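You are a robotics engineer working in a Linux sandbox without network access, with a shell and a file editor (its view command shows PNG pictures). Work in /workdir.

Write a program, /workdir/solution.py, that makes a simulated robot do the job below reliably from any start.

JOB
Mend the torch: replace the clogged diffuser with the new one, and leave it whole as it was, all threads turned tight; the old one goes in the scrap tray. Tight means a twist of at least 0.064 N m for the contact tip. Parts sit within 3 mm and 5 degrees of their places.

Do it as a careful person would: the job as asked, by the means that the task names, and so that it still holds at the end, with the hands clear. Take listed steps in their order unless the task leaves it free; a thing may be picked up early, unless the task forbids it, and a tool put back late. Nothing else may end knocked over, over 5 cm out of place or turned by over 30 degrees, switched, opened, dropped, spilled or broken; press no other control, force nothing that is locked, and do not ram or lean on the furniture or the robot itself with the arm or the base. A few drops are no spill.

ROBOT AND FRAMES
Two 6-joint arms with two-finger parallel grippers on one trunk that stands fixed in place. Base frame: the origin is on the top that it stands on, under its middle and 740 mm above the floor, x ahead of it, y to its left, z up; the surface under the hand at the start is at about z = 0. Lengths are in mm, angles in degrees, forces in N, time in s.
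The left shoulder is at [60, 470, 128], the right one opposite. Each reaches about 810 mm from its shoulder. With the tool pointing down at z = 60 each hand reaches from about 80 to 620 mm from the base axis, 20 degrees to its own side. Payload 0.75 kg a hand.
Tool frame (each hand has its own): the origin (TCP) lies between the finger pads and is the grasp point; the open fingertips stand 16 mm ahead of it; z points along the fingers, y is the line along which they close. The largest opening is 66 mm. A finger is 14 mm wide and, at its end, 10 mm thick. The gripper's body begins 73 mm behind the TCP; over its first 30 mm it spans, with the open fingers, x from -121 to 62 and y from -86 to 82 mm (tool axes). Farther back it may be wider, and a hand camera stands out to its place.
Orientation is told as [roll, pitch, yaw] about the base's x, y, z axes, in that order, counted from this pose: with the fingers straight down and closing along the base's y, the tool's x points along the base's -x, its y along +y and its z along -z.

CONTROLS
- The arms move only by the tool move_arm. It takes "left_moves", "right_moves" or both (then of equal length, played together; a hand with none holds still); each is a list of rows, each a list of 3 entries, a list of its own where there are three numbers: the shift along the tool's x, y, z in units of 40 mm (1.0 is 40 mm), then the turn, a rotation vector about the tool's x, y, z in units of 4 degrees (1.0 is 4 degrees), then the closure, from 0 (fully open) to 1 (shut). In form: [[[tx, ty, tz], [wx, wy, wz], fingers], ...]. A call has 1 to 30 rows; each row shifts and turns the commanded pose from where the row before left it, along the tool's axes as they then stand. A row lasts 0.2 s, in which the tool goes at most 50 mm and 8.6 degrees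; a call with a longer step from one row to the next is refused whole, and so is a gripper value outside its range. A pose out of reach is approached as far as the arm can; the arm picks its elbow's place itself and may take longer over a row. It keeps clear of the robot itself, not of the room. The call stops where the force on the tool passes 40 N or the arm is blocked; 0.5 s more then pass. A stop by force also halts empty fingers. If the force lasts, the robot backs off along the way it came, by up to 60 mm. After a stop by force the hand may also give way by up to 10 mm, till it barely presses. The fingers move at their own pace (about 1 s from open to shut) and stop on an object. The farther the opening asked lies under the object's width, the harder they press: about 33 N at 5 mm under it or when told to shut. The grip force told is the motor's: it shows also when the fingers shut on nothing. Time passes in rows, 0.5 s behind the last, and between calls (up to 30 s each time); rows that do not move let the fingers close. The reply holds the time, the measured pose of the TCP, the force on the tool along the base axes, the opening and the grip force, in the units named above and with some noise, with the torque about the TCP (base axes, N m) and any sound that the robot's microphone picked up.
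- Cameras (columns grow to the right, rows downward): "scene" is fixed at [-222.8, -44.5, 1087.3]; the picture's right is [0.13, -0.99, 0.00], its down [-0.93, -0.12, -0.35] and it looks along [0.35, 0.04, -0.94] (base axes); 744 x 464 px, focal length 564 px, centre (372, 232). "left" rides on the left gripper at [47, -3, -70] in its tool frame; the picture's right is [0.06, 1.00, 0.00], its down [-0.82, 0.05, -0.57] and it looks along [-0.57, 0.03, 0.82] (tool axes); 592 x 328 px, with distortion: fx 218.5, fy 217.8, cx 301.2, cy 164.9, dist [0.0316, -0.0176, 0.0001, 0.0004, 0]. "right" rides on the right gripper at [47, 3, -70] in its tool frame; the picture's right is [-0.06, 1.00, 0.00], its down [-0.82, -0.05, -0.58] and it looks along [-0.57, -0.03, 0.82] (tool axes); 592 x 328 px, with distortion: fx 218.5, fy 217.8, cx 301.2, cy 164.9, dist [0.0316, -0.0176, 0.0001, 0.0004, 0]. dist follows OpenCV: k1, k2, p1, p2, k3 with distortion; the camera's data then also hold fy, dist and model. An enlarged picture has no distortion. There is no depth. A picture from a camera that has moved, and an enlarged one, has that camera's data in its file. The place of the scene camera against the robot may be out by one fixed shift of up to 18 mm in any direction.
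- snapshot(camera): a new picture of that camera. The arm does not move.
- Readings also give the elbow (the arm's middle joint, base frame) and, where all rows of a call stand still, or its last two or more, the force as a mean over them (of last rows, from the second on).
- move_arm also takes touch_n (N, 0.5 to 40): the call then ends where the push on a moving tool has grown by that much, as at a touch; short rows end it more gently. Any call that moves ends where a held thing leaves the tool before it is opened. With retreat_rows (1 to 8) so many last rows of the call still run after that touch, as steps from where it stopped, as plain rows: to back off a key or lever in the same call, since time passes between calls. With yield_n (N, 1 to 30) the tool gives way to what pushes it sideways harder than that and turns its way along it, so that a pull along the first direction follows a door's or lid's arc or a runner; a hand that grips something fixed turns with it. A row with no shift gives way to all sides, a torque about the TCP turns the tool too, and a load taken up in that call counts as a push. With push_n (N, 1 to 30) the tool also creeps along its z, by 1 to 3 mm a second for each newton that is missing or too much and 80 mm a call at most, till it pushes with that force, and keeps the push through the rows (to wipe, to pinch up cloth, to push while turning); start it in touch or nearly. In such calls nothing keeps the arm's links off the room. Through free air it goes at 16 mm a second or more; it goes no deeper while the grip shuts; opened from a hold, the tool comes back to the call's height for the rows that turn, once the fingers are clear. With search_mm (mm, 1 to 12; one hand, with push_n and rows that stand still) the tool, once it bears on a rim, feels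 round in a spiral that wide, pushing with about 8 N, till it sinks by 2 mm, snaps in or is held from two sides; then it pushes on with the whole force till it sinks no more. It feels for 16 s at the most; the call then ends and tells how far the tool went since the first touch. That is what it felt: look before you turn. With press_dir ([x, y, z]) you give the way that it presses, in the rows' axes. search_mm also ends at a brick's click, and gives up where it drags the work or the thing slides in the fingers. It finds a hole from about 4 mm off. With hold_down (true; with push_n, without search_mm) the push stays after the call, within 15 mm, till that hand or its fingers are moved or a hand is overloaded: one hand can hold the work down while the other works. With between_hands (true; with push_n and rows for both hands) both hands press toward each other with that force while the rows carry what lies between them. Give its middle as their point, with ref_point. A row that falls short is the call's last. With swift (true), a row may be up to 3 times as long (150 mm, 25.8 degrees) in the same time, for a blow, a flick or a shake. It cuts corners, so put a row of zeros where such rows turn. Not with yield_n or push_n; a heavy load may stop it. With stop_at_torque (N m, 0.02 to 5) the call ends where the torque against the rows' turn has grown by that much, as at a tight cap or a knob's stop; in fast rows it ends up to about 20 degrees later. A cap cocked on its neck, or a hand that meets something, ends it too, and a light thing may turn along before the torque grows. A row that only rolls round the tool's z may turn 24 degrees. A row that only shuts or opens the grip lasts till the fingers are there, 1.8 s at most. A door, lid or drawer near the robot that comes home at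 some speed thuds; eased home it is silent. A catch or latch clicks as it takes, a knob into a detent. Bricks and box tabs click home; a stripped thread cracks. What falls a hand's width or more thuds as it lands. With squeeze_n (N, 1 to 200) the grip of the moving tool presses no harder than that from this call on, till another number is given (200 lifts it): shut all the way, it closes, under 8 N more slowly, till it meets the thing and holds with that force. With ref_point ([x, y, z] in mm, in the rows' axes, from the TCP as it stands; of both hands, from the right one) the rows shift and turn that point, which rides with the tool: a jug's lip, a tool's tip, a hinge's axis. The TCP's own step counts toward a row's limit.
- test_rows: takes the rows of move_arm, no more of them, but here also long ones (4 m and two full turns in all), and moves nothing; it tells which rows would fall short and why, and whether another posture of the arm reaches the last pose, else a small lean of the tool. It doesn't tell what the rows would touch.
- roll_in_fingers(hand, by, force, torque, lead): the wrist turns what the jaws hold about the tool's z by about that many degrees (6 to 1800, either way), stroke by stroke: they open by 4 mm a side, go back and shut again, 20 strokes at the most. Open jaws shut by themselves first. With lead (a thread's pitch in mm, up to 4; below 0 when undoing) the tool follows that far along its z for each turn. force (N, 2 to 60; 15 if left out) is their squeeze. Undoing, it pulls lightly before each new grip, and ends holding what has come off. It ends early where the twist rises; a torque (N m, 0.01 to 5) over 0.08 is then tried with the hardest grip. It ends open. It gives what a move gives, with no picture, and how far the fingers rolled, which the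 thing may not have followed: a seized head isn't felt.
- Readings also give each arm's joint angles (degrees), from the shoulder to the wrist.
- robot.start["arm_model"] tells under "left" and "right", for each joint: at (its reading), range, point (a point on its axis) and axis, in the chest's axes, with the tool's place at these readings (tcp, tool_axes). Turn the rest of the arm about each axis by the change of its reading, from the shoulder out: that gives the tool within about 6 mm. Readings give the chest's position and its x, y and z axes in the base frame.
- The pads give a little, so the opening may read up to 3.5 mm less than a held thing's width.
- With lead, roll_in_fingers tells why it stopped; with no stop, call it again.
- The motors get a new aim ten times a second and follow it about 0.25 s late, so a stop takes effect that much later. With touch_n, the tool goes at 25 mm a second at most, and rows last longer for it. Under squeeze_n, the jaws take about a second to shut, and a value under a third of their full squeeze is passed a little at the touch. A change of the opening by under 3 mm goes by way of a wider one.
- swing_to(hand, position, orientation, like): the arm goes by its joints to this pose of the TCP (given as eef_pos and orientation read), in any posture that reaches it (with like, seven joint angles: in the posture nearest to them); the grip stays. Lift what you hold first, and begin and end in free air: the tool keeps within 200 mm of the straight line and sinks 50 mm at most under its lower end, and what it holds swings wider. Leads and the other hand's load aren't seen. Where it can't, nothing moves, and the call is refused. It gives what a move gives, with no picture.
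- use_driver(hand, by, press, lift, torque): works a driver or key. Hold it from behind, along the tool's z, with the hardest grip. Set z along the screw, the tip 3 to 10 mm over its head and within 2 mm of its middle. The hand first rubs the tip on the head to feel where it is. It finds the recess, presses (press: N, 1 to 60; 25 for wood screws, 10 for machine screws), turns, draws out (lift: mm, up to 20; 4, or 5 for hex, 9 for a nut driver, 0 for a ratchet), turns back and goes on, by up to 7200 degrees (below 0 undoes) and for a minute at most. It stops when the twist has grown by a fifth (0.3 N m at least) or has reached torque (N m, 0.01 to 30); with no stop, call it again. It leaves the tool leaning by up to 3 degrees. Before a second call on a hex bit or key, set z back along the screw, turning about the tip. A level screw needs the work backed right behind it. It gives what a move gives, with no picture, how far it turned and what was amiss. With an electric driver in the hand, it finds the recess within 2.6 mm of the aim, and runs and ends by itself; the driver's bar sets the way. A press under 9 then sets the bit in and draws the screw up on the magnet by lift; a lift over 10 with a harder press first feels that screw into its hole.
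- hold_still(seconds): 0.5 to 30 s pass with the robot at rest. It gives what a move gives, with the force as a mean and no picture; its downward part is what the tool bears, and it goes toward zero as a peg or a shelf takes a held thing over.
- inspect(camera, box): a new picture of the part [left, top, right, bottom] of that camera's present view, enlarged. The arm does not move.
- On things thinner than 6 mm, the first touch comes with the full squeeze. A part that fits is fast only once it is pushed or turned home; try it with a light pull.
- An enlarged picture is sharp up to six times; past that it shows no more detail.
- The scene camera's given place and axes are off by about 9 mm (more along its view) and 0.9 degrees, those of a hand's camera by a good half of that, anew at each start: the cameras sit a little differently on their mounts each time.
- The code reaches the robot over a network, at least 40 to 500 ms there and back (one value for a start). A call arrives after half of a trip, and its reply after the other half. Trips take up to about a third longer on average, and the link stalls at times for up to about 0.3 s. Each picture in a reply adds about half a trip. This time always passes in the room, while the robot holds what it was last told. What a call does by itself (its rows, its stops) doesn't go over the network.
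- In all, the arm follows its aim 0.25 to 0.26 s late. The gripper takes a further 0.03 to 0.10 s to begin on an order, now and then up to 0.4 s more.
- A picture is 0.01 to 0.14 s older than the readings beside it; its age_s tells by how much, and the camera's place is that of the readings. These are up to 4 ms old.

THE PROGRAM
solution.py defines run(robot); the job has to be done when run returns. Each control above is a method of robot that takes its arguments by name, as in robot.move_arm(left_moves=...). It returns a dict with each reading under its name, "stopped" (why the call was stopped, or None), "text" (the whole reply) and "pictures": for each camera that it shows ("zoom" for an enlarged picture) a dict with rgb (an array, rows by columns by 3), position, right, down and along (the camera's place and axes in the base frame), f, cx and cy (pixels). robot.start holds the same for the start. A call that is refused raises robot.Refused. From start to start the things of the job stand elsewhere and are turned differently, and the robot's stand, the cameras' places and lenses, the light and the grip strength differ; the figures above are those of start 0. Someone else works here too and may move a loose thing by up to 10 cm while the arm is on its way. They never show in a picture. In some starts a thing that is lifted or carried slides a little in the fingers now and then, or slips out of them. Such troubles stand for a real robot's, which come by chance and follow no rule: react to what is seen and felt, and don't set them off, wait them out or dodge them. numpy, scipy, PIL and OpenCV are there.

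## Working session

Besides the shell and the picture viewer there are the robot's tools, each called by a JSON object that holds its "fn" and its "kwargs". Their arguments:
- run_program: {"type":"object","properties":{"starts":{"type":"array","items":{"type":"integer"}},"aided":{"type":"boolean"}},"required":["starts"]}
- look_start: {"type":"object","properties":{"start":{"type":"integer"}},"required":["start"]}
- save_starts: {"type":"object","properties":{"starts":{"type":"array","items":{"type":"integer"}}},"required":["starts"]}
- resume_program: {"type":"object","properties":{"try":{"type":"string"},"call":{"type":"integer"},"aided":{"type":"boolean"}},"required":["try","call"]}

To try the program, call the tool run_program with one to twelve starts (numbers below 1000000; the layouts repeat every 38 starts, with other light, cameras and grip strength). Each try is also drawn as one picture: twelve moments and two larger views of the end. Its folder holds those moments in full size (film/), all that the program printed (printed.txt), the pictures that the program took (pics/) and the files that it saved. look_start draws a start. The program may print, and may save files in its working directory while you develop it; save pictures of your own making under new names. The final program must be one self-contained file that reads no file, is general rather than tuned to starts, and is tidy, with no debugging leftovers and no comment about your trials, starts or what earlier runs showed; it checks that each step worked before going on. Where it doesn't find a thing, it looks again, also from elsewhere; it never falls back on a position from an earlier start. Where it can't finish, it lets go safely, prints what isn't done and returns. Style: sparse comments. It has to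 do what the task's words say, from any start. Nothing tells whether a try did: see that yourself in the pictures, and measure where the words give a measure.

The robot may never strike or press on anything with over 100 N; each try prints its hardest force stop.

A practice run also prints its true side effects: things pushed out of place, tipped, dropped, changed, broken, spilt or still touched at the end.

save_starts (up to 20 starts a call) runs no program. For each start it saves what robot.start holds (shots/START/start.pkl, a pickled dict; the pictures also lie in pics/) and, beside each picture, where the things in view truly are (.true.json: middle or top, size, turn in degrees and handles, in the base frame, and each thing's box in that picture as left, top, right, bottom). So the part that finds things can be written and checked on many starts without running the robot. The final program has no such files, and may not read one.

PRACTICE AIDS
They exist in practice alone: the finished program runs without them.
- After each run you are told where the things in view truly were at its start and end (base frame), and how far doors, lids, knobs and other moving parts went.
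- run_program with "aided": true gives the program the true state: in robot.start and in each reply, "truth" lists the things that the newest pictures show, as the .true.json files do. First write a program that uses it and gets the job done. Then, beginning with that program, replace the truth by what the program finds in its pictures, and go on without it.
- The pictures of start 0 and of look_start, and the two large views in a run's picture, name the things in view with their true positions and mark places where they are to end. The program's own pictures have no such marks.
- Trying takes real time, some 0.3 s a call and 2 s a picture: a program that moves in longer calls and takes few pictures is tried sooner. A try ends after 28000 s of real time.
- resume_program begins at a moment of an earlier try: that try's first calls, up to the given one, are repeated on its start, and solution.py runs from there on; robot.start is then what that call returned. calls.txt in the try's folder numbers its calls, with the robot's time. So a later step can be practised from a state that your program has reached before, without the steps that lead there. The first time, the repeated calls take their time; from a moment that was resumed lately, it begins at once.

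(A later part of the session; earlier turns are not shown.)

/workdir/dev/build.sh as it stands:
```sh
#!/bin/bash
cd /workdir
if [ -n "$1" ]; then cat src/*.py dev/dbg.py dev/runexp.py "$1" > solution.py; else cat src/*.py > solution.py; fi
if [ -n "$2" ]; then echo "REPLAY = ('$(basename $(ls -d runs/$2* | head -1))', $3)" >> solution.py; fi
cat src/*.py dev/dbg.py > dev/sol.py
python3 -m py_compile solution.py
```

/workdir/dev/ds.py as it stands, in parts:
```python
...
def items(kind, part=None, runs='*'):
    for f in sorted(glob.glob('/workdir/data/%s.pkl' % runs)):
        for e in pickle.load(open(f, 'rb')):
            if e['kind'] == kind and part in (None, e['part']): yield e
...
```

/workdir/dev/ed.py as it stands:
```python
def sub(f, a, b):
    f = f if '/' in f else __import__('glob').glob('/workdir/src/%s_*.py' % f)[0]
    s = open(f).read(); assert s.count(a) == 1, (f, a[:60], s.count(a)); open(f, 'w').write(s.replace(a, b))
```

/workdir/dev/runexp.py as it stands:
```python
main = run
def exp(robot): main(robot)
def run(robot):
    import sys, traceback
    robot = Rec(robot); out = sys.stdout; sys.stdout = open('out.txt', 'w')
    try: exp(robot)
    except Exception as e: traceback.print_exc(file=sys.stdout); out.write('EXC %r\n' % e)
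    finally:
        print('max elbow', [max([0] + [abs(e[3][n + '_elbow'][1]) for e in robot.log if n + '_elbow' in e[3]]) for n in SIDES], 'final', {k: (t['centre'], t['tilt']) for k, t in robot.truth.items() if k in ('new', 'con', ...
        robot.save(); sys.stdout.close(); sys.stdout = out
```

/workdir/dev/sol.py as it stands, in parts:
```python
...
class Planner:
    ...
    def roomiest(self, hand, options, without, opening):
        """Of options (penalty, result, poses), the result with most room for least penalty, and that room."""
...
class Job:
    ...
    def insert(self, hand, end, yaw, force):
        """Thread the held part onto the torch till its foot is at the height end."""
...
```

View /workdir/runs/032_start106/film.png

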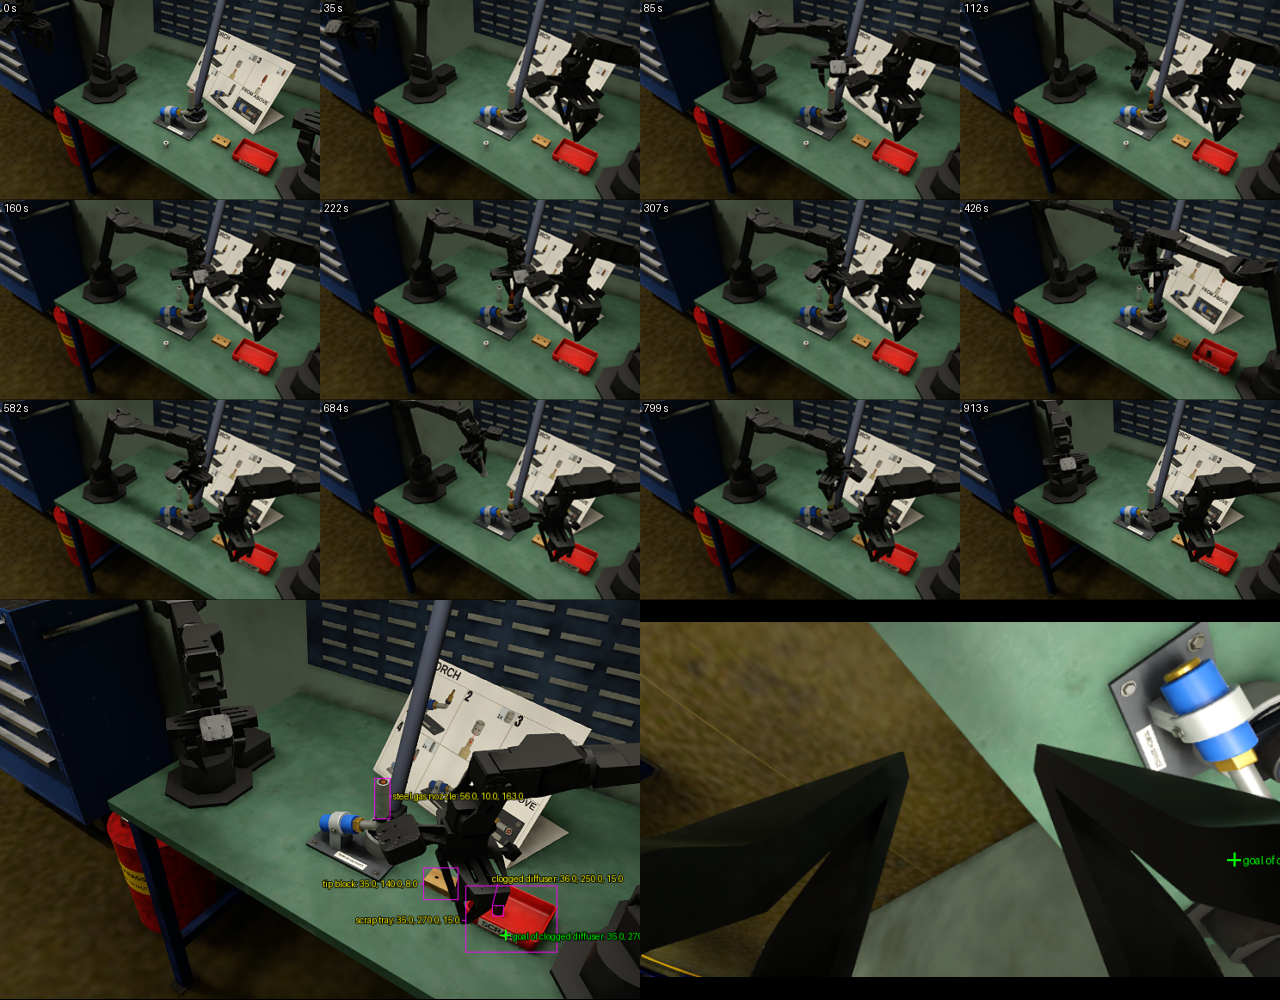

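```bash
cd /workdir; cat dev/v.sh; W=190 dev/v.sh 032_start107 28 130 | head -50; echo; W=190 dev/v.sh 032_start106 452 700 | head -70
```

```text
#!/bin/bash
# v.sh RUN FROM TO : trace lines between call numbers
f=$(ls -d /workdir/runs/$1* | head -1)/out.txt
awk -v a=$2 -v b=$3 '{ if (match($0, /#[0-9]+/)) { n = substr($0, RSTART+1, RLENGTH-1) + 0; on = (n >= a && n <= b) } if (on) print }' $f | grep -v -E "${X:-^$}" | sed -E "s/ (${H:-zzz})\[[^ ]*//g" | cut -c1-${W:-220}
  #29 route = ([ 250. -290.  325.]@45) |  
  #30 note(tray,[ 159.5 -270.2    0. ]@91) = None |  
  #30 note(block,[ 158.8 -137.1    0. ]@92) = None |  
  #30 note(leaflet,[ 397.  -132.5    0. ]@77) = None |  
  #30 note(new diffuser,[219.7  70.6   0. ]@0) = None |  
#30 > take_off_nozzle(l) t=62
  #30 heading_at_torch = (-1.41,41.59) |  
  #31 route = ([139.3  -6.8 237. ]@-81) |  
  #33 sight = True | l [139.3  -3.9 231.6] yaw -80 tilt [ 0.3 -0.2] sup -1.5 tz -0.01 w 46.0 m0.89/247 
  #38 sight = True | l [139.7  -6.1 160.4] yaw -81 tilt [-0.3  0.4] sup -0.2 tz 0.03 w 46.0 m0.96/246 
  #39 grip = None | l [139.3  -6.4 160.7] yaw -81 tilt [-0.3  0.3] sup -0.5 tz 0.05 w 25.5 foot [139.2  -6.8 125. ] 
  #40 ['heard: pop']
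  #41 check_grip = 1.15 |  m0.94/94  grip [-0.7  0.1 35.4] [0.7 0. ]
  #41 free_spot = ([300. 260.   0.],-0.72) |  
  #41 route = ([299.8 260.1 290.4]@-41,[299.8 260.1  80.4]@-41) |  
  #43 ['heard: thud']
#43 take_off_nozzle raised Lost('the nozzle was lost')
#43 > search(l,nozzle,[302.9 262.8  92.2]) t=100
  #43 note(nozzle,None) = None |  
  #45 route = ([250.4 307.6 230. ]@-40) |  
  #47 > find(l,nozzle,[302.9 262.8  92.2]) t=108
    #48 strays = ([428.3  71.6  38. ],[249.7 246.9  38. ],[686.2  54.1  38. ],[653.9  97.3  38. ],[770.7 167.1  38. ],[ 771.6 -129.5   38. ]) |  
    #49 spot = [286.7 258.   13. ]@-62/90 | l [250.9 306.5 231.4] yaw -41 tilt [ 0.2 -0.3] sup -2.1 tz -0.01 w 65.9 m0.83/84 
    #50 spot = None | l [250.9 306.5 231.4] yaw -41 tilt [ 0.2 -0.3] sup -2.1 tz -0.01 w 65.9 m0.62/132 
    #51 spot = None | l [250.9 306.5 231.4] yaw -41 tilt [ 0.2 -0.3] sup -2.1 tz -0.01 w 65.9 m0.60/131 
    #52 spot = None | l [250.9 306.5 231.4] yaw -41 tilt [ 0.2 -0.3] sup -2.1 tz -0.01 w 65.9 m0.35/132 
    #53 spot = None | l [250.9 306.5 231.4] yaw -41 tilt [ 0.2 -0.3] sup -2.1 tz -0.01 w 65.9 m0.34/96 
    #54 spot = None | l [250.9 306.5 231.4] yaw -41 tilt [ 0.2 -0.3] sup -2.1 tz -0.01 w 65.9 m0.24/98 
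    #54 route = ([267.3 316.8 229. ]@-41,[220.4 279.1 170. ]@-50) |  
    #58 spot = [286.8 257.3  13. ]@-62/90 | l [224.5 278.9 173. ] yaw -50 tilt [ 0.3 -0.4] sup 1.9 tz -0.01 w 65.9 m0.81/102 
    #58 note(nozzle,[286.8 257.3  13. ]@-62/90) = None |  
#58 > take_off_nozzle(l) t=116
#58 > take_out_tip(l) t=116
  #58 > unscrew(l) t=116
    #58 heading_at_torch = (-2.45,61.25) |  
    #59 route = ([139.3  -6.8 275. ]@-141,[139.3  -6.8 235. ]@-141) |  
    #62 sight = True | l [139.7  -9.7 224.4] yaw -141 tilt [-0.2  1.5] sup -0.0 tz 0.05 w 23.3 m0.95/290 
    #72 sight = True | l [139.2  -5.8 187. ] yaw -141 tilt [-0.1  0.6] sup -1.9 tz -0.01 w 23.3 m0.92/285 
    #77 comes_free = False | l [140.5  -6.6 187.3] yaw -21 tilt [-0.2  0.5] sup 7.4 tz -0.03 w 11.5 
    #90 comes_free = False | l [139.5  -6.3 188.6] yaw -20 tilt [-0.   0.4] sup 1.6 tz 0.02 w 11.7 
    #96 comes_free = False | l [141.1  -6.8 189.1] yaw -20 tilt [0.2 0. ] sup 0.5 tz 0.00 w 11.3 
    #102 comes_free = False | l [141.1  -6.7 188.9] yaw -20 tilt [ 0.2 -0.1] sup 1.0 tz -0.02 w 11.4 
    #108 comes_free = False | l [141.1  -6.9 189.6] yaw -20 tilt [ 0.2 -0. ] sup 2.3 tz -0.01 w 11.3 
    #114 comes_free = False | l [141.2  -6.5 190.9] yaw -20 tilt [ 0.3 -0.4] sup 1.2 tz 0.01 w 11.3 
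    #120 comes_free = False | l [140.8  -6.3 191.4] yaw -20 tilt [ 0.2 -0.2] sup 3.1 tz -0.01 w 11.5 
    #126 comes_free = False | l [141.5  -6.7 191.2] yaw -20 tilt [ 0.2 -0.3] sup 2.9 tz 0.02 w 11.4 

#452 > slip_on(r,nozzle,18.00) t=654
  #452 grasp = (([ -80.2 -138.7    0. ]@0,[ -80.2 -138.7   36. ]@113,46.00),31.62) |  
  #452 > pick(r,nozzle,[ -80.2 -138.7    0. ]@0,[ -80.2 -138.7   36. ]@113,46.00) t=654
    #453 route = ([  59.4 -130.5  303. ]@97/19,[ -80.7 -189.7  106.7]@113,[ -80.2 -138.7  141. ]@113) |  
    #457 spot = [ -80.6 -139.     0. ]@0 | r [ -79.7 -141.3  135.8] yaw 113 tilt [ 0.4 -0.4] sup 0.4 tz 0.02 w 45.5 m0.81/130 
    #460 spot = [ -81.8 -138.5    0. ]@0 | r [ -81.7 -138.2  109. ] yaw 113 tilt [-0.3 -0.1] sup 2.1 tz 0.00 w 45.5 m0.84/130 
    #463 spot = [ -80.8 -138.4    0. ]@0 | r [ -81.8 -137.8   35.9] yaw 113 tilt [-0.1  0.1] sup 1.1 tz 0.03 w 45.5 m0.87/128 
    #465 grip = None | r [ -80.2 -138.9   34.5] yaw 113 tilt [0.2 0. ] sup 2.1 tz 0.00 w 25.7 foot [ -80.4 -138.2    0. ] 
    #465 note(nozzle,None) = None |  
    #467 check_grip = 0.87 |  m0.93/94  grip [-0.7 -0.1 34.1] [ 0.1 -0.2]
  #468 check_grip = 0.06 |  m0.93/94  grip [-0.7 -0.1 34.1] [ 0.1 -0.2]
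  #468 heading_at_torch = (1.74,7.24) |  
  #468 > insert(r,125.00,1.74,18.00) t=676
    #468 route = ([ -16.2 -204.5  115.4]@107/3,[  77.6 -110.2  255.8]@110/18,[ 55.9 -22.8 313.8]@100,[ 62.6  11.4 274.1]@100) |  
    #473 sight = True | r [ 62.8  11.3 273.3] yaw 99 tilt [ 0.2 -0. ] sup -2.4 tz -0.07 w 25.5 foot [ 62.9  12.  239.2] m0.79/237 
    #474 check_grip = 0.61 |  m0.94/94  grip [-0.6 -0.  33.9] [ 0.3 -0.2]
    #477 sight = True | r [ 62.1  12.4 239.3] yaw 100 tilt [ 0.3 -0.3] sup 0.3 tz 0.03 w 25.5 foot [ 62.2  12.8 205.4] m0.80/204 
      #507 ["right hand out of reach, approached as far as the arm can: row 1 (row 1: the arm would meet the robot's body; "]
    #558 lower = 4.40 | r [ 62.2  12.  163.2] yaw 100 tilt [ 0.3 -0.4] sup 1.7 tz 0.07 w 25.5 foot [ 62.3  12.3 129.3] 
    #560 sight = True | r [ 65.8   6.4 245.8] yaw 99 tilt [ 0.4 -1.4] sup -3.5 tz -0.05 w 25.5 foot [ 66.    6.2 211.9] m0.80/179 
    #561 check_grip = 2.18 |  m0.86/94  grip [-0.8  0.  34.9] [-0.3 -0.3]
    #568 sight = True | r [ 63.5  11.1 240.8] yaw 100 tilt [0.1 0. ] sup -2.2 tz -0.04 w 25.5 foot [ 63.4  12.  205.9] m0.83/204 
    #641 lower = 5.05 | r [ 63.   11.2 165. ] yaw 100 tilt [0.2 0.2] sup 3.8 tz -0.02 w 25.5 foot [ 63.   12.2 130.1] 
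    #643 sight = True | r [ 62.   11.3 247.9] yaw 100 tilt [ 0.3 -0.1] sup -2.7 tz -0.02 w 25.5 foot [ 62.  12. 213.] m0.81/210 
    #644 check_grip = 3.10 |  m0.95/94  grip [-0.9 -0.1 33.8] [ 0.7 -0.1]
    #647 sight = True | r [ 61.9  11.6 238.4] yaw 99 tilt [ 0.4 -0.9] sup -2.0 tz 0.02 w 25.5 foot [ 62.   11.9 204.5] m0.82/206 
      #669 ['heard: snap']
    #682 lower = -0.06 | r [ 62.6  11.6 158.7] yaw 100 tilt [ 0.3 -1.2] sup 1.8 tz -0.06 w 25.5 foot [ 62.7  11.8 124.8] 
    #685 sight = False | r [ 75.2  10.6 246.9] yaw 99 tilt [ 0.7 -1. ] sup -1.8 tz 0.00 w 46.3 m0.68/244 
    #686 sight = True | r [ 75.3  11.  246.9] yaw 99 tilt [ 0.7 -1. ] sup -1.8 tz 0.00 w 46.3 m0.78/112 
  #687 height_over_seat = -1.46 |  m0.69/129 
#687 route = ([ 226.3 -232.4  260. ]@55,[ 226.3 -232.4  220. ]@55) |  
The torch is mended.
max elbow [524.5, 490.8] final {}
```

```bash
cd /workdir; grep -H "heading_at_torch" runs/032_start{102,106,108}/out.txt | cut -c1-120; cat dev/t14.py; cat dev/raw.py; python3 dev/raw.py 032_start106 495 520 right | cut -c1-200
```

```text
runs/032_start102/out.txt:  #29 heading_at_torch = (0.90,16.58) |  
runs/032_start102/out.txt:    #72 heading_at_torch = (0.55,-1.79) |  
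runs/032_start102/out.txt:    #72 heading_at_torch = (-0.15,18.49) |  
runs/032_start102/out.txt:  #254 heading_at_torch = (-2.30,18.02) |  
runs/032_start102/out.txt:  #293 heading_at_torch = (-0.55,20.11) |  
runs/032_start102/out.txt:  #330 heading_at_torch = (0.55,-1.02) |  
runs/032_start102/out.txt:  #330 heading_at_torch = (-0.15,19.12) |  
runs/032_start102/out.txt:    #364 heading_at_torch = (0.55,-0.57) |  
runs/032_start102/out.txt:    #364 heading_at_torch = (-0.15,19.74) |  
runs/032_start102/out.txt:  #517 heading_at_torch = (2.12,8.20) |  
runs/032_start106/out.txt:  #31 heading_at_torch = (0.69,29.70) |  
runs/032_start106/out.txt:    #62 heading_at_torch = (0.52,13.93) |  
runs/032_start106/out.txt:    #62 heading_at_torch = (-0.18,33.66) |  
runs/032_start106/out.txt:  #237 heading_at_torch = (-2.26,31.05) |  
runs/032_start106/out.txt:  #281 heading_at_torch = (-2.26,30.20) |  
runs/032_start106/out.txt:  #310 heading_at_torch = (0.52,14.37) |  
runs/032_start106/out.txt:  #310 heading_at_torch = (-0.18,34.54) |  
runs/032_start106/out.txt:    #334 heading_at_torch = (0.52,15.15) |  
runs/032_start106/out.txt:    #334 heading_at_torch = (-0.18,34.91) |  
runs/032_start106/out.txt:  #468 heading_at_torch = (1.74,7.24) |  
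runs/032_start108/out.txt:  #29 heading_at_torch = (0.90,18.01) |  
runs/032_start108/out.txt:    #58 heading_at_torch = (0.55,-0.02) |  
runs/032_start108/out.txt:    #58 heading_at_torch = (-0.15,20.05) |  
runs/032_start108/out.txt:  #249 heading_at_torch = (-0.55,21.20) |  
runs/032_start108/out.txt:  #301 heading_at_torch = (-0.55,20.67) |  
runs/032_start108/out.txt:  #339 heading_at_torch = (0.55,2.07) |  
runs/032_start108/out.txt:  #339 heading_at_torch = (-0.15,21.14) |  
runs/032_start108/out.txt:    #371 heading_at_torch = (0.55,1.19) |  
runs/032_start108/out.txt:    #371 heading_at_torch = (-0.15,21.30) |  
runs/032_start108/out.txt:  #544 heading_at_torch = (0.90,8.20) |  
from t13 import *
def why(job, hand, T, opening):
    keep = job.room.solids; out = {}
    job.room.solids = {}; out['limits/table'] = job.room.clearances(hand, [T], ('other arm',), opening)[0]
    for k, v in keep.items():
        job.room.solids = {k: v}; c = job.room.clearances(hand, [T], ('other arm',), opening)[0]
        if c < out['limits/table'] - .1: out[getattr(k, 'name', k)] = c
    job.room.solids = keep; q = hand.posture(T)
    print(short(T), {k: round(v) for k, v in out.items()}, np.degrees(q).round(), elbow(hand.side, q).round())
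if __name__ == '__main__':
    job, near, far, l = world(10); print(l)
    place = resting(NOZZLE, np.array([50., -175, 0]), 172 * DEG)
    for fit in (True, False):
        for pen, pl, T in grasps(far, NOZZLE, place, fit): why(job, far, T, 46)
import pickle, sys, glob
d = sorted(glob.glob('/workdir/runs/' + sys.argv[1] + '*'))[0]
s, log = pickle.load(open(d + '/log.pkl', 'rb')); h = sys.argv[4]; names = sys.argv[5].split(',') if len(sys.argv) > 5 else ['ste']
for i in range(int(sys.argv[2]), int(sys.argv[3]) + 1):
    n, kw, _, r = log[i - 1]
    rows = kw.get(h + '_moves'); tr = [(t['name'][:3], t['centre'], t['tilt']) for t in r.get('truth', []) if 'centre' in t and t['name'][:3] in names]
    print(i, n, len(rows) if rows else '', {k: v for k, v in kw.items() if 'moves' not in k}, r.get('t'), r.get(h + '_eef_pos'), r.get(h + '_grip_width'), r.get(h + '_grasp_force'), r.get(h + '_contact_force'), tr if n != 'move_arm' else '', [l for l in r['text'].split('\n') if 'heard' in l or 'stopped' in l])
495 move_arm 2 {} 709.6 [52.5, 14.3, 180.6] 25.5 33.0 [-0.2, 12.5, 1.5]  []
496 move_arm 2 {} 710.6 [51.8, 15.2, 179.8] 25.5 33.4 [0.4, 7.8, 0.8]  []
497 move_arm 2 {} 711.7 [52.8, 14.5, 173.0] 25.5 33.2 [0.0, 10.0, 0.0]  []
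498 move_arm 2 {} 712.9 [52.7, 15.1, 171.2] 25.5 32.9 [0.9, 5.7, -0.4]  []
499 move_arm 2 {} 713.9 [52.6, 15.0, 169.6] 25.5 33.6 [0.1, 9.1, 5.1]  []
500 move_arm 2 {} 715.0 [52.6, 14.9, 169.6] 25.5 33.1 [-0.2, 4.5, 2.1]  []
501 move_arm 2 {} 716.1 [52.7, 14.9, 169.6] 25.5 33.2 [1.1, -3.1, 0.0]  []
502 move_arm 2 {} 717.2 [52.6, 14.7, 168.5] 25.5 33.1 [-0.4, 2.8, 4.9]  []
503 move_arm 2 {} 718.3 [52.7, 15.0, 166.3] 25.5 33.3 [-0.3, 3.5, 4.5]  []
504 move_arm 2 {} 719.4 [52.6, 15.0, 164.6] 25.5 33.4 [-0.4, -4.7, 2.0]  []
505 move_arm 2 {} 720.5 [52.8, 14.9, 163.8] 25.5 33.6 [-0.9, 4.0, 8.8]  []
506 move_arm 2 {} 721.5 [52.8, 14.9, 163.4] 25.5 32.7 [0.0, 4.9, 9.9]  []
507 move_arm 2 {} 722.4 [52.8, 14.9, 163.3] 25.5 33.0 [-0.5, 3.7, 9.0]  []
508 move_arm 2 {} 723.5 [52.8, 14.9, 163.3] 25.5 33.4 [-0.4, 3.6, 10.6]  []
509 move_arm 2 {} 724.4 [52.5, 15.0, 163.2] 25.5 32.9 [1.0, 3.5, 9.1]  []
510 move_arm 2 {} 725.5 [52.5, 15.0, 163.2] 25.5 33.6 [-0.7, 3.6, 9.2]  []
511 move_arm 2 {} 726.4 [52.5, 15.0, 163.2] 25.5 32.6 [-1.2, 3.0, 8.9]  []
512 move_arm 2 {} 727.3 [52.5, 15.0, 163.2] 25.5 33.0 [-0.3, 3.2, 8.6]  []
513 move_arm 2 {} 728.4 [52.5, 15.0, 163.2] 25.5 33.2 [-0.1, 3.2, 8.3]  []
514 move_arm 2 {} 729.3 [52.5, 15.0, 163.2] 25.5 32.9 [-0.9, 2.0, 8.5]  []
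515 move_arm 2 {} 730.2 [52.5, 15.0, 163.2] 25.5 33.1 [-0.9, 1.8, 9.5]  []
516 move_arm 2 {} 731.3 [52.5, 15.0, 163.2] 25.5 32.5 [-0.1, 1.3, 8.4]  []
517 move_arm 2 {} 732.2 [52.5, 15.0, 163.1] 25.5 33.2 [-0.4, 2.8, 9.0]  []
518 move_arm 2 {} 733.2 [52.5, 15.0, 163.1] 25.5 33.2 [-0.7, 1.6, 8.5]  []
519 move_arm 2 {} 734.1 [52.5, 15.0, 163.1] 25.5 33.3 [-1.0, 1.8, 9.1]  []
520 move_arm 2 {} 735.2 [52.5, 15.0, 163.1] 25.5 33.4 [0.1, 2.1, 7.9]  []
```

```bash
cd /workdir; python3 - <<'EOF'
import pickle
for k in (106, 108):
    s, log = pickle.load(open('runs/032_start%d/log.pkl' % k, 'rb'))
    print(k, s['left_elbow'], [(i + 1, e[3]['left_elbow'][1]) for i, e in enumerate(log) if 'left_elbow' in e[3] and e[3]['left_elbow'][1] > 503][:30])
EOF
W=200 dev/v.sh 032_start106 228 310 | grep -E "route|>"; python3 dev/raw.py 032_start107 39 45 left; W=200 dev/v.sh 032_start107 347 500
```

```text
106 [22.9, 472.3, 433.7] [(251, 524.5), (253, 511.7), (264, 503.7), (266, 503.7)]
108 [40.8, 478.1, 430.7] [(275, 510.3), (277, 509.5)]
  #235 route = ([ 105.4 -152.1  305.6]@50,[-106.3 -232.4  140. ]@125) |  
#237 > scrap_old(l) t=360
  #238 route = ([ 62.7  12.  203. ]@-130) |  
  #249 route = ([ 81.8  98.1 244.2]@-111,[ 37.1 250.7  83. ]@-96) |  
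  #252 route = ([ 37.1 250.7  68. ]@-96) |  
  #253 > let_down(l,[ 37.1 251.2   4. ],-1.67) t=385
#265 > slip_on(l,new diffuser,5.00) t=398
  #265 > pick(l,new diffuser,[182.6 -10.8   0. ]@0,[182.6 -10.8  21. ]@-46,38.00) t=398
    #266 route = ([182.6 -10.8 177. ]@-46,[182.6 -10.8  87. ]@-46) |  
  #281 > insert(l,145.00,-2.26,5.00) t=417
    #281 route = ([180.3  -7.4 200.1]@-45,[ 63.2  13.  214.1]@-130) |  
#308 > screw_in_tip(r) t=449
  #310 > insert(r,163.00,0.87,4.00) t=450
    #310 route = ([265.1 264.9 220. ]@-45) |  
39 move_arm 2 {'squeeze_n': 200} 87.5 [149.1, -9.3, 161.2] 25.5 33.2 [0.8, -7.3, 0.4]  []
40 move_arm 17 {} 91.7 [148.5, -9.9, 270.0] 25.5 32.7 [-2.1, 11.0, -7.7]  ['heard: pop']
41 inspect  {'camera': 'left', 'box': [242, 56, 361, 277]} None None None None None [] []
42 move_arm 17 {} 96.8 [310.0, 255.5, 292.5] 25.5 33.2 [5.3, -4.7, 2.0]  []
43 move_arm 12 {} 100.0 [310.9, 260.3, 91.8] 0.2 26.3 [0.9, 0.5, 16.8]  ['heard: thud']
44 move_arm 1 {} 101.7 [308.0, 257.7, 88.8] 66.0 0.2 [-0.1, -1.1, 7.3]  []
45 move_arm 11 {} 104.5 [304.1, 262.6, 151.4] 65.9 0.0 [1.2, -1.2, -4.0]  []
#347 > slip_on(l,nozzle,18.00) t=526
  #347 grasp = (([286.8 257.3  13. ]@-62/90,[244.3 234.8  17. ]@28/38,46.00),26.68) |  
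  #347 > pick(l,nozzle,[286.8 257.3  13. ]@-62/90,[244.3 234.8  17. ]@28/38,46.00) t=526
    #348 route = ([209.  216.  328.2]@28/38,[209.  216.   68.2]@28/38) |  
    #351 spot = [283.7 256.3  13. ]@-62/90 | l [209.5 215.8  73.8] yaw 28 tilt [31.3 16. ] sup 2.2 tz 0.13 w 45.4 m0.95/130 
    #353 spot = [283.5 256.1  13. ]@-62/90 | l [223.3 223.9  42.2] yaw 28 tilt [31.2 16.4] sup 1.4 tz 0.07 w 45.4 m0.94/130 
    #356 spot = [283.9 256.7  13. ]@-62/90 | l [238.3 231.6  21.5] yaw 28 tilt [31.  16.8] sup 2.6 tz 0.14 w 45.4 m0.91/129 
    #361 lower = -0.65 | l [240.6 233.7  16.3] yaw 28 tilt [31.3 16.7] sup 6.2 tz 0.15 w 46.1 
    #362 grip = None | l [241.2 233.4  16.3] yaw 28 tilt [31.3 16.5] sup 5.0 tz -0.02 w 25.0 foot [284.3 256.   13. ] 
    #362 note(nozzle,None) = None |  
    #364 check_grip = 1.91 |  m0.94/100  grip [-37.2   0.2  32.4] [44.9 -0.2]
  #365 check_grip = 0.06 |  m0.93/100  grip [-37.1   0.2  32.4] [44.9 -0.2]
  #365 heading_at_torch = (0.16,8.20) |  
  #365 > insert(l,125.00,0.16,18.00) t=551
    #365 route = ([222.2 228.7 257.1]@28/38,[141.6  -6.4 289.3]@9/52) |  
    #368 sight = True | l [143.6  -7.2 298.7] yaw 11 tilt [-43.4  -8.8] sup -0.8 tz 0.05 w 25.0 foot [142.2  -8.1 249.5] m0.96/179 
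    #369 check_grip = 1.07 |  m0.94/101  grip [-36.7   0.   32.5] [44.7 -0.1]
    #373 sight = True | l [142.3  -6.5 254.6] yaw 9 tilt [-44.2  -7.1] sup -2.3 tz -0.12 w 25.0 foot [139.8  -6.7 205.7] m0.99/143 
      #405 ['heard: snap']
    #414 lower = -0.65 | l [141.3  -6.5 173.5] yaw 9 tilt [-43.8  -7. ] sup 3.7 tz 0.08 w 25.0 foot [139.4  -6.8 124.5] 
    #417 sight = True | l [203.4   5.1 224.1] yaw 8 tilt [-43.9  -6.8] sup 0.1 tz 0.12 w 46.2 m0.93/239 
  #418 height_over_seat = 0.32 |  m0.91/130 
#418 route = ([265.1 264.9 310. ]@-45,[265.1 264.9 220. ]@-45) |  
The torch is mended.
max elbow [497.2, 502.1] final {}
```

```bash
cd /workdir; python3 - <<'EOF'
import sys; sys.path.insert(0, '/workdir/dev')
from ed import sub
sub('h', 'return self.roomiest(hand, options, ("post",), opening)', 'return self.roomiest(hand, options, ("post", hand.held), opening)')
import pickle
L = pickle.load(open('/workdir/dev/layouts.pkl', 'rb'))
print(type(L)); 
try:
    for k, v in (L.items() if isinstance(L, dict) else enumerate(L)): print(k, str(v)[:150])
except Exception as e: print(e)
EOF
dev/build.sh dev/e0.py
```

```text
<class 'dict'>
0 {'new diffuser': ([74.0, -202.0, 11.0], 156.0), 'contact tip': ([145.0, -10.0, 179.0], -90.0), 'steel gas nozzle': ([145.0, -10.0, 163.0], -90.0), 'sc
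1 {'steel gas nozzle': ([145.0, -10.0, 163.0], -90.0), 'leaflet': ([378.0, -52.0, 133.0], -84.0), 'scrap tray': ([165.0, -270.0, 15.0], -90.0), 'tip blo
2 {'new diffuser': ([94.0, -147.0, 11.0], 114.0), 'steel gas nozzle': ([145.0, -10.0, 163.0], -90.0), 'scrap tray': ([165.0, -270.0, 15.0], -90.0), 'lea
3 {'new diffuser': ([109.0, -104.0, 11.0], -127.0), 'steel gas nozzle': ([145.0, -10.0, 163.0], -90.0), 'scrap tray': ([165.0, -270.0, 15.0], -90.0), 't
4 {'new diffuser': ([85.0, -76.0, 11.0], -58.0), 'steel gas nozzle': ([145.0, -10.0, 163.0], -90.0), 'scrap tray': ([165.0, -270.0, 15.0], -90.0), 'tip 
5 {'new diffuser': ([192.0, 221.0, 11.0], 175.0), 'steel gas nozzle': ([105.0, -40.0, 163.0], 90.0), 'scrap tray': ([85.0, 220.0, 15.0], 90.0), 'tip blo
6 {'new diffuser': ([47.0, -165.0, 11.0], -135.0), 'steel gas nozzle': ([145.0, -10.0, 163.0], -90.0), 'scrap tray': ([165.0, -270.0, 15.0], -90.0), 'ti
7 {'new diffuser': ([156.0, 76.0, 11.0], 148.0), 'steel gas nozzle': ([105.0, -40.0, 163.0], 90.0), 'scrap tray': ([85.0, 220.0, 15.0], 90.0), 'tip bloc
8 {'new diffuser': ([14.0, -104.0, 11.0], 113.0), 'steel gas nozzle': ([145.0, -10.0, 163.0], -90.0), 'scrap tray': ([165.0, -270.0, 15.0], -90.0), 'lea
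9 {'new diffuser': ([25.0, -229.0, 11.0], 125.0), 'steel gas nozzle': ([145.0, -10.0, 163.0], -90.0), 'scrap tray': ([165.0, -270.0, 15.0], -90.0), 'tip
10 {'new diffuser': ([206.0, 150.0, 11.0], -100.0), 'steel gas nozzle': ([55.0, 10.0, 163.0], 90.0), 'scrap tray': ([35.0, 270.0, 15.0], 90.0), 'tip bloc
11 {'new diffuser': ([246.0, -34.0, 11.0], -146.0), 'contact tip': ([105.0, -40.0, 179.0], 90.0), 'steel gas nozzle': ([105.0, -40.0, 163.0], 90.0), 'tip
12 {'new diffuser': ([49.0, -88.0, 11.0], -75.0), 'steel gas nozzle': ([145.0, -10.0, 163.0], -90.0), 'scrap tray': ([165.0, -270.0, 15.0], -90.0), 'tip 
13 {'new diffuser': ([106.0, -137.0, 11.0], 40.0), 'contact tip': ([145.0, -10.0, 179.0], -90.0), 'steel gas nozzle': ([145.0, -10.0, 163.0], -90.0), 'sc
14 {'new diffuser': ([139.0, 12.0, 11.0], -25.0), 'steel gas nozzle': ([55.0, 10.0, 163.0], 90.0), 'scrap tray': ([35.0, 270.0, 15.0], 90.0), 'tip block'
15 {'steel gas nozzle': ([145.0, -10.0, 163.0], -90.0), 'scrap tray': ([165.0, -270.0, 15.0], -90.0), 'tip block': ([165.0, -140.0, 8.0], -90.0), 'leafle
16 {'new diffuser': ([135.0, 42.0, 11.0], 131.0), 'steel gas nozzle': ([55.0, -40.0, 163.0], 90.0), 'scrap tray': ([35.0, 220.0, 15.0], 90.0), 'tip block
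17 {'new diffuser': ([29.0, -205.0, 11.0], 69.0), 'steel gas nozzle': ([145.0, -10.0, 163.0], -90.0), 'scrap tray': ([165.0, -270.0, 15.0], -90.0), 'tip 
18 {'new diffuser': ([201.0, -28.0, 11.0], -67.0), 'steel gas nozzle': ([55.0, -40.0, 163.0], 90.0), 'scrap tray': ([148.0, 170.0, 15.0], -173.0), 'tip b
19 {'new diffuser': ([117.0, -84.0, 11.0], -175.0), 'contact tip': ([145.0, -10.0, 179.0], -90.0), 'steel gas nozzle': ([145.0, -10.0, 163.0], -90.0), 's
20 {'new diffuser': ([183.0, 1.0, 11.0], -46.0), 'steel gas nozzle': ([105.0, -40.0, 163.0], 90.0), 'tip block': ([85.0, 90.0, 8.0], 90.0), 'scrap tray':
21 {'new diffuser': ([99.0, -141.0, 11.0], -98.0), 'steel gas nozzle': ([145.0, -10.0, 163.0], -90.0), 'scrap tray': ([165.0, -270.0, 15.0], -90.0), 'lea
22 {'new diffuser': ([158.0, 31.0, 11.0], -102.0), 'steel gas nozzle': ([55.0, -40.0, 163.0], 90.0), 'scrap tray': ([35.0, 220.0, 15.0], 90.0), 'tip bloc
23 {'new diffuser': ([189.0, 57.0, 11.0], 165.0), 'steel gas nozzle': ([55.0, 10.0, 163.0], 90.0), 'scrap tray': ([35.0, 270.0, 15.0], 90.0), 'tip block'
24 {'new diffuser': ([79.0, -231.0, 11.0], -155.0), 'steel gas nozzle': ([145.0, -10.0, 163.0], -90.0), 'leaflet': ([346.0, -74.0, 133.0], -97.0), 'tip b
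25 {'new diffuser': ([7.0, -141.0, 11.0], 46.0), 'steel gas nozzle': ([145.0, -10.0, 163.0], -90.0), 'scrap tray': ([165.0, -270.0, 15.0], -90.0), 'tip b
26 {'new diffuser': ([156.0, 32.0, 11.0], 97.0), 'steel gas nozzle': ([55.0, 10.0, 163.0], 90.0), 'scrap tray': ([173.0, 174.0, 15.0], 137.0), 'tip block
27 {'new diffuser': ([25.0, -96.0, 11.0], 73.0), 'steel gas nozzle': ([145.0, -10.0, 163.0], -90.0), 'scrap tray': ([165.0, -270.0, 15.0], -90.0), 'tip b
28 {'new diffuser': ([-1.0, -102.0, 11.0], -47.0), 'steel gas nozzle': ([145.0, -10.0, 163.0], -90.0), 'scrap tray': ([165.0, -270.0, 15.0], -90.0), 'tip
29 {'new diffuser': ([244.0, 101.0, 11.0], 8.0), 'steel gas nozzle': ([105.0, -40.0, 163.0], 90.0), 'scrap tray': ([85.0, 220.0, 15.0], 90.0), 'tip block
30 {'new diffuser': ([174.0, -16.0, 11.0], 117.0), 'steel gas nozzle': ([55.0, 10.0, 163.0], 90.0), 'scrap tray': ([35.0, 270.0, 15.0], 90.0), 'tip block
31 {'new diffuser': ([225.0, 66.0, 11.0], -94.0), 'steel gas nozzle': ([145.0, -10.0, 163.0], -90.0), 'leaflet': ([396.0, -137.0, 133.0], -105.0), 'tip b
32 {'new diffuser': ([164.0, -27.0, 11.0], 49.0), 'steel gas nozzle': ([55.0, 10.0, 163.0], 90.0), 'scrap tray': ([35.0, 270.0, 15.0], 90.0), 'tip block'
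33 {'new diffuser': ([109.0, -106.0, 11.0], 175.0), 'steel gas nozzle': ([145.0, -10.0, 163.0], -90.0), 'scrap tray': ([165.0, -270.0, 15.0], -90.0), 'ti
34 {'new diffuser': ([65.0, -258.0, 11.0], 153.0), 'steel gas nozzle': ([145.0, -10.0, 163.0], -90.0), 'scrap tray': ([165.0, -270.0, 15.0], -90.0), 'tip
35 {'new diffuser': ([72.0, -228.0, 11.0], -29.0), 'steel gas nozzle': ([145.0, -10.0, 163.0], -90.0), 'scrap tray': ([165.0, -270.0, 15.0], -90.0), 'tip
36 {'new diffuser': ([141.0, 12.0, 11.0], 99.0), 'steel gas nozzle': ([55.0, 10.0, 163.0], 90.0), 'scrap tray': ([35.0, 270.0, 15.0], 90.0), 'tip block':
37 {'new diffuser': ([217.0, -32.0, 11.0], 163.0), 'contact tip': ([105.0, -40.0, 179.0], 90.0), 'steel gas nozzle': ([105.0, -40.0, 163.0], 90.0), 'tip 
```

{"fn": "run_program", "kwargs": {"starts": [112,113,114,115,116,117,118,119,120,121,122,144]}}

```text
start 112: the program ran to its end; ended at 797 s after 544 calls; force stops 0; side effects: none; picture: runs/033_start112/film.png
truly, at the start (base frame, mm): new diffuser middle [141.0, 12.0, 11.0], turned 99.0 degrees; steel gas nozzle middle [55.0, 10.0, 163.0], turned 90.0 degrees; scrap tray top [35.0, 270.0, 4.0], turned 90.0 degrees; scrap tray middle [35.0, 270.0, 15.0], turned 90.0 degrees
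truly, at the end (base frame, mm): contact tip middle [55.0, 10.0, 179.0], turned 109.0 degrees; steel gas nozzle middle [55.0, 10.0, 163.0], turned 94.0 degrees; clogged diffuser middle [40.0, 249.0, 15.0], turned 34.0 degrees; scrap tray top [35.0, 270.0, 4.0], turned 90.0 degrees; scrap tray middle [35.0, 270.0, 15.0], turned 90.0 degrees; tip block middle [35.0, 140.0, 8.0], turned 90.0 degrees; leaflet middle [-212.0, 32.0, 133.0], turned 79.0 degrees

start 113: the program ran to its end; ended at 715 s after 449 calls; force stops 0; side effects: none; picture: runs/033_start113/film.png
truly, at the start (base frame, mm): new diffuser middle [217.0, -32.0, 11.0], turned 163.0 degrees; contact tip middle [105.0, -40.0, 179.0], turned 90.0 degrees; steel gas nozzle middle [105.0, -40.0, 163.0], turned 90.0 degrees; scrap tray top [85.0, 220.0, 4.0], turned 90.0 degrees; tip block middle [85.0, 90.0, 8.0], turned 90.0 degrees
truly, at the end (base frame, mm): contact tip middle [105.0, -40.0, 179.0], turned -158.0 degrees; steel gas nozzle middle [105.0, -39.0, 163.0], turned 84.0 degrees; clogged diffuser middle [82.0, 221.0, 15.0], turned 143.0 degrees; scrap tray top [85.0, 220.0, 4.0], turned 90.0 degrees; scrap tray middle [85.0, 220.0, 15.0], turned 90.0 degrees; tip block middle [85.0, 90.0, 8.0], turned 90.0 degrees; leaflet middle [-208.0, -11.0, 133.0], turned 85.0 degrees

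start 114: the program ran to its end; ended at 576 s after 447 calls; force stops 0; side effects: none; picture: runs/033_start114/film.png
truly, at the start (base frame, mm): new diffuser middle [74.0, -202.0, 11.0], turned 156.0 degrees; steel gas nozzle middle [145.0, -10.0, 163.0], turned -90.0 degrees; scrap tray middle [165.0, -270.0, 15.0], turned -90.0 degrees; tip block middle [165.0, -140.0, 8.0], turned -90.0 degrees; leaflet middle [426.0, -57.0, 133.0], turned -78.0 degrees
truly, at the end (base frame, mm): new diffuser middle [145.0, -10.0, 156.0], turned 88.0 degrees; contact tip middle [145.0, -10.0, 179.0], turned -81.0 degrees; steel gas nozzle middle [145.0, -10.0, 163.0], turned -87.0 degrees; scrap tray middle [165.0, -270.0, 15.0], turned -90.0 degrees; tip block middle [165.0, -140.0, 8.0], turned -90.0 degrees

start 115: the program ran to its end; ended at 653 s after 492 calls; force stops 0; side effects: none; picture: runs/033_start115/film.png
truly, at the start (base frame, mm): new diffuser middle [224.0, 89.0, 11.0], turned -147.0 degrees; steel gas nozzle middle [145.0, -10.0, 163.0], turned -90.0 degrees; scrap tray top [165.0, -270.0, 4.0], turned -90.0 degrees; leaflet middle [378.0, -52.0, 133.0], turned -84.0 degrees; tip block middle [165.0, -140.0, 8.0], turned -90.0 degrees; scrap tray middle [165.0, -270.0, 15.0], turned -90.0 degrees
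truly, at the end (base frame, mm): new diffuser middle [145.0, -10.0, 156.0], turned 129.0 degrees; contact tip middle [145.0, -10.0, 179.0], turned -81.0 degrees; steel gas nozzle middle [145.0, -11.0, 163.0], turned -86.0 degrees; clogged diffuser middle [166.0, -268.0, 15.0], turned -122.0 degrees; scrap tray top [165.0, -270.0, 4.0], turned -90.0 degrees; scrap tray middle [165.0, -270.0, 15.0], turned -90.0 degrees; tip block middle [165.0, -140.0, 8.0], turned -90.0 degrees; leaflet middle [378.0, -52.0, 133.0], turned -84.0 degrees

start 116: the program ran to its end; ended at 815 s after 484 calls; force stops 0; side effects: none; picture: runs/033_start116/film.png
truly, at the start (base frame, mm): new diffuser middle [94.0, -147.0, 11.0], turned 114.0 degrees; steel gas nozzle middle [145.0, -10.0, 163.0], turned -90.0 degrees; scrap tray top [165.0, -270.0, 4.0], turned -90.0 degrees; scrap tray middle [165.0, -270.0, 15.0], turned -90.0 degrees; tip block middle [165.0, -140.0, 8.0], turned -90.0 degrees; leaflet middle [319.0, 38.0, 133.0], turned -94.0 degrees
truly, at the end (base frame, mm): new diffuser middle [145.0, -10.0, 156.0], turned 41.0 degrees; contact tip middle [145.0, -10.0, 179.0], turned -81.0 degrees; steel gas nozzle middle [145.0, -10.0, 163.0], turned -92.0 degrees; clogged diffuser middle [160.0, -275.0, 15.0], turned -136.0 degrees; scrap tray top [165.0, -270.0, 4.0], turned -90.0 degrees; scrap tray middle [165.0, -270.0, 15.0], turned -90.0 degrees; tip block middle [165.0, -140.0, 8.0], turned -90.0 degrees; leaflet middle [319.0, 38.0, 133.0], turned -94.0 degrees

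start 117: the program ran to its end; ended at 615 s after 444 calls; force stops 0; side effects: none; picture: runs/033_start117/film.png
truly, at the start (base frame, mm): new diffuser middle [109.0, -104.0, 11.0], turned -127.0 degrees; steel gas nozzle middle [145.0, -10.0, 163.0], turned -90.0 degrees; scrap tray top [165.0, -270.0, 4.0], turned -90.0 degrees; scrap tray middle [165.0, -270.0, 15.0], turned -90.0 degrees; tip block middle [165.0, -140.0, 8.0], turned -90.0 degrees; leaflet middle [412.0, 10.0, 133.0], turned -98.0 degrees
truly, at the end (base frame, mm): new diffuser middle [145.0, -10.0, 156.0], turned -132.0 degrees; contact tip middle [145.0, -10.0, 179.0], turned -81.0 degrees; steel gas nozzle middle [145.0, -10.0, 163.0], turned -80.0 degrees; clogged diffuser middle [167.0, -269.0, 15.0], turned -153.0 degrees; scrap tray top [165.0, -270.0, 4.0], turned -90.0 degrees; scrap tray middle [165.0, -270.0, 15.0], turned -90.0 degrees; tip block middle [165.0, -140.0, 8.0], turned -90.0 degrees

start 118: the program ran to its end; ended at 617 s after 437 calls; force stops 0; side effects: none; picture: runs/033_start118/film.png
truly, at the start (base frame, mm): new diffuser middle [85.0, -76.0, 11.0], turned -58.0 degrees; steel gas nozzle middle [145.0, -10.0, 163.0], turned -90.0 degrees; scrap tray top [165.0, -270.0, 4.0], turned -90.0 degrees; scrap tray middle [165.0, -270.0, 15.0], turned -90.0 degrees
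truly, at the end (base frame, mm): new diffuser middle [145.0, -9.0, 156.0], turned -76.0 degrees; contact tip middle [145.0, -10.0, 179.0], turned -80.0 degrees; steel gas nozzle middle [145.0, -11.0, 163.0], turned -90.0 degrees; scrap tray middle [165.0, -270.0, 15.0], turned -90.0 degrees; tip block middle [165.0, -140.0, 8.0], turned -90.0 degrees

start 119: the program ran to its end; ended at 637 s after 438 calls; force stops 0; side effects: none; picture: runs/033_start119/film.png
truly, at the start (base frame, mm): new diffuser middle [192.0, 221.0, 11.0], turned 175.0 degrees; steel gas nozzle middle [105.0, -40.0, 163.0], turned 90.0 degrees; scrap tray top [85.0, 220.0, 4.0], turned 90.0 degrees; scrap tray middle [85.0, 220.0, 15.0], turned 90.0 degrees
truly, at the end (base frame, mm): contact tip middle [105.0, -40.0, 179.0], turned -157.0 degrees; steel gas nozzle middle [105.0, -39.0, 163.0], turned 95.0 degrees; clogged diffuser middle [86.0, 219.0, 15.0], turned 150.0 degrees; scrap tray top [85.0, 220.0, 4.0], turned 90.0 degrees; scrap tray middle [85.0, 220.0, 15.0], turned 90.0 degrees; leaflet middle [-205.0, -136.0, 133.0], turned 104.0 degrees; tip block middle [85.0, 90.0, 8.0], turned 90.0 degrees

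start 120: the program ran to its end; ended at 666 s after 443 calls; force stops 0; side effects: none; picture: runs/033_start120/film.png
truly, at the start (base frame, mm): new diffuser middle [47.0, -165.0, 11.0], turned -135.0 degrees; steel gas nozzle middle [145.0, -10.0, 163.0], turned -90.0 degrees; scrap tray top [165.0, -270.0, 4.0], turned -90.0 degrees; scrap tray middle [165.0, -270.0, 15.0], turned -90.0 degrees; tip block middle [165.0, -140.0, 8.0], turned -90.0 degrees
truly, at the end (base frame, mm): new diffuser middle [145.0, -10.0, 156.0], turned -129.0 degrees; contact tip middle [145.0, -10.0, 179.0], turned -97.0 degrees; steel gas nozzle middle [145.0, -11.0, 163.0], turned -91.0 degrees; clogged diffuser middle [162.0, -270.0, 15.0], turned -121.0 degrees; scrap tray top [165.0, -270.0, 4.0], turned -90.0 degrees; scrap tray middle [165.0, -270.0, 15.0], turned -90.0 degrees; tip block middle [165.0, -140.0, 8.0], turned -90.0 degrees; leaflet middle [387.0, 91.0, 133.0], turned -93.0 degrees

start 121: the program ran to its end; ended at 577 s after 424 calls; force stops 0; side effects: none; picture: runs/033_start121/film.png
truly, at the start (base frame, mm): new diffuser middle [156.0, 76.0, 11.0], turned 148.0 degrees; contact tip middle [105.0, -40.0, 179.0], turned 90.0 degrees; steel gas nozzle middle [105.0, -40.0, 163.0], turned 90.0 degrees; scrap tray top [85.0, 220.0, 4.0], turned 90.0 degrees; scrap tray middle [85.0, 220.0, 15.0], turned 90.0 degrees; tip block middle [85.0, 90.0, 8.0], turned 90.0 degrees
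truly, at the end (base frame, mm): contact tip middle [105.0, -40.0, 179.0], turned -159.0 degrees; steel gas nozzle middle [105.0, -39.0, 163.0], turned 80.0 degrees; clogged diffuser middle [82.0, 222.0, 15.0], turned 151.0 degrees; scrap tray top [85.0, 220.0, 4.0], turned 90.0 degrees; scrap tray middle [85.0, 220.0, 15.0], turned 90.0 degrees; tip block middle [85.0, 90.0, 8.0], turned 90.0 degrees; leaflet middle [-197.0, -21.0, 133.0], turned 82.0 degrees

start 122: the program ran to its end; ended at 644 s after 451 calls; force stops 0; side effects: none; picture: runs/033_start122/film.png
truly, at the start (base frame, mm): new diffuser middle [14.0, -104.0, 11.0], turned 113.0 degrees; steel gas nozzle middle [145.0, -10.0, 163.0], turned -90.0 degrees; scrap tray top [165.0, -270.0, 4.0], turned -90.0 degrees; scrap tray middle [165.0, -270.0, 15.0], turned -90.0 degrees; tip block middle [165.0, -140.0, 8.0], turned -90.0 degrees
truly, at the end (base frame, mm): new diffuser middle [145.0, -10.0, 156.0], turned 133.0 degrees; contact tip middle [145.0, -10.0, 179.0], turned -82.0 degrees; steel gas nozzle middle [145.0, -10.0, 163.0], turned -91.0 degrees; clogged diffuser middle [166.0, -273.0, 15.0], turned -121.0 degrees; scrap tray top [165.0, -270.0, 4.0], turned -90.0 degrees; scrap tray middle [165.0, -270.0, 15.0], turned -90.0 degrees; tip block middle [165.0, -140.0, 8.0], turned -90.0 degrees

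start 144: the program ran to its end; ended at 868 s after 567 calls; force stops 0; side effects: none; picture: runs/033_start144/film.png
truly, at the start (base frame, mm): new diffuser middle [174.0, -16.0, 11.0], turned 117.0 degrees; steel gas nozzle middle [55.0, 10.0, 163.0], turned 90.0 degrees; scrap tray top [35.0, 270.0, 4.0], turned 90.0 degrees; scrap tray middle [35.0, 270.0, 15.0], turned 90.0 degrees
truly, at the end (base frame, mm): new diffuser middle [55.0, 10.0, 156.0], turned 33.0 degrees; contact tip middle [55.0, 10.0, 179.0], turned 108.0 degrees; steel gas nozzle middle [55.0, 10.0, 163.0], turned 91.0 degrees; clogged diffuser middle [38.0, 248.0, 15.0], turned 124.0 degrees; scrap tray top [35.0, 270.0, 4.0], turned 90.0 degrees; scrap tray middle [35.0, 270.0, 15.0], turned 90.0 degrees; leaflet middle [-235.0, 51.0, 133.0], turned 71.0 degrees; tip block middle [35.0, 140.0, 8.0], turned 90.0 degrees
```

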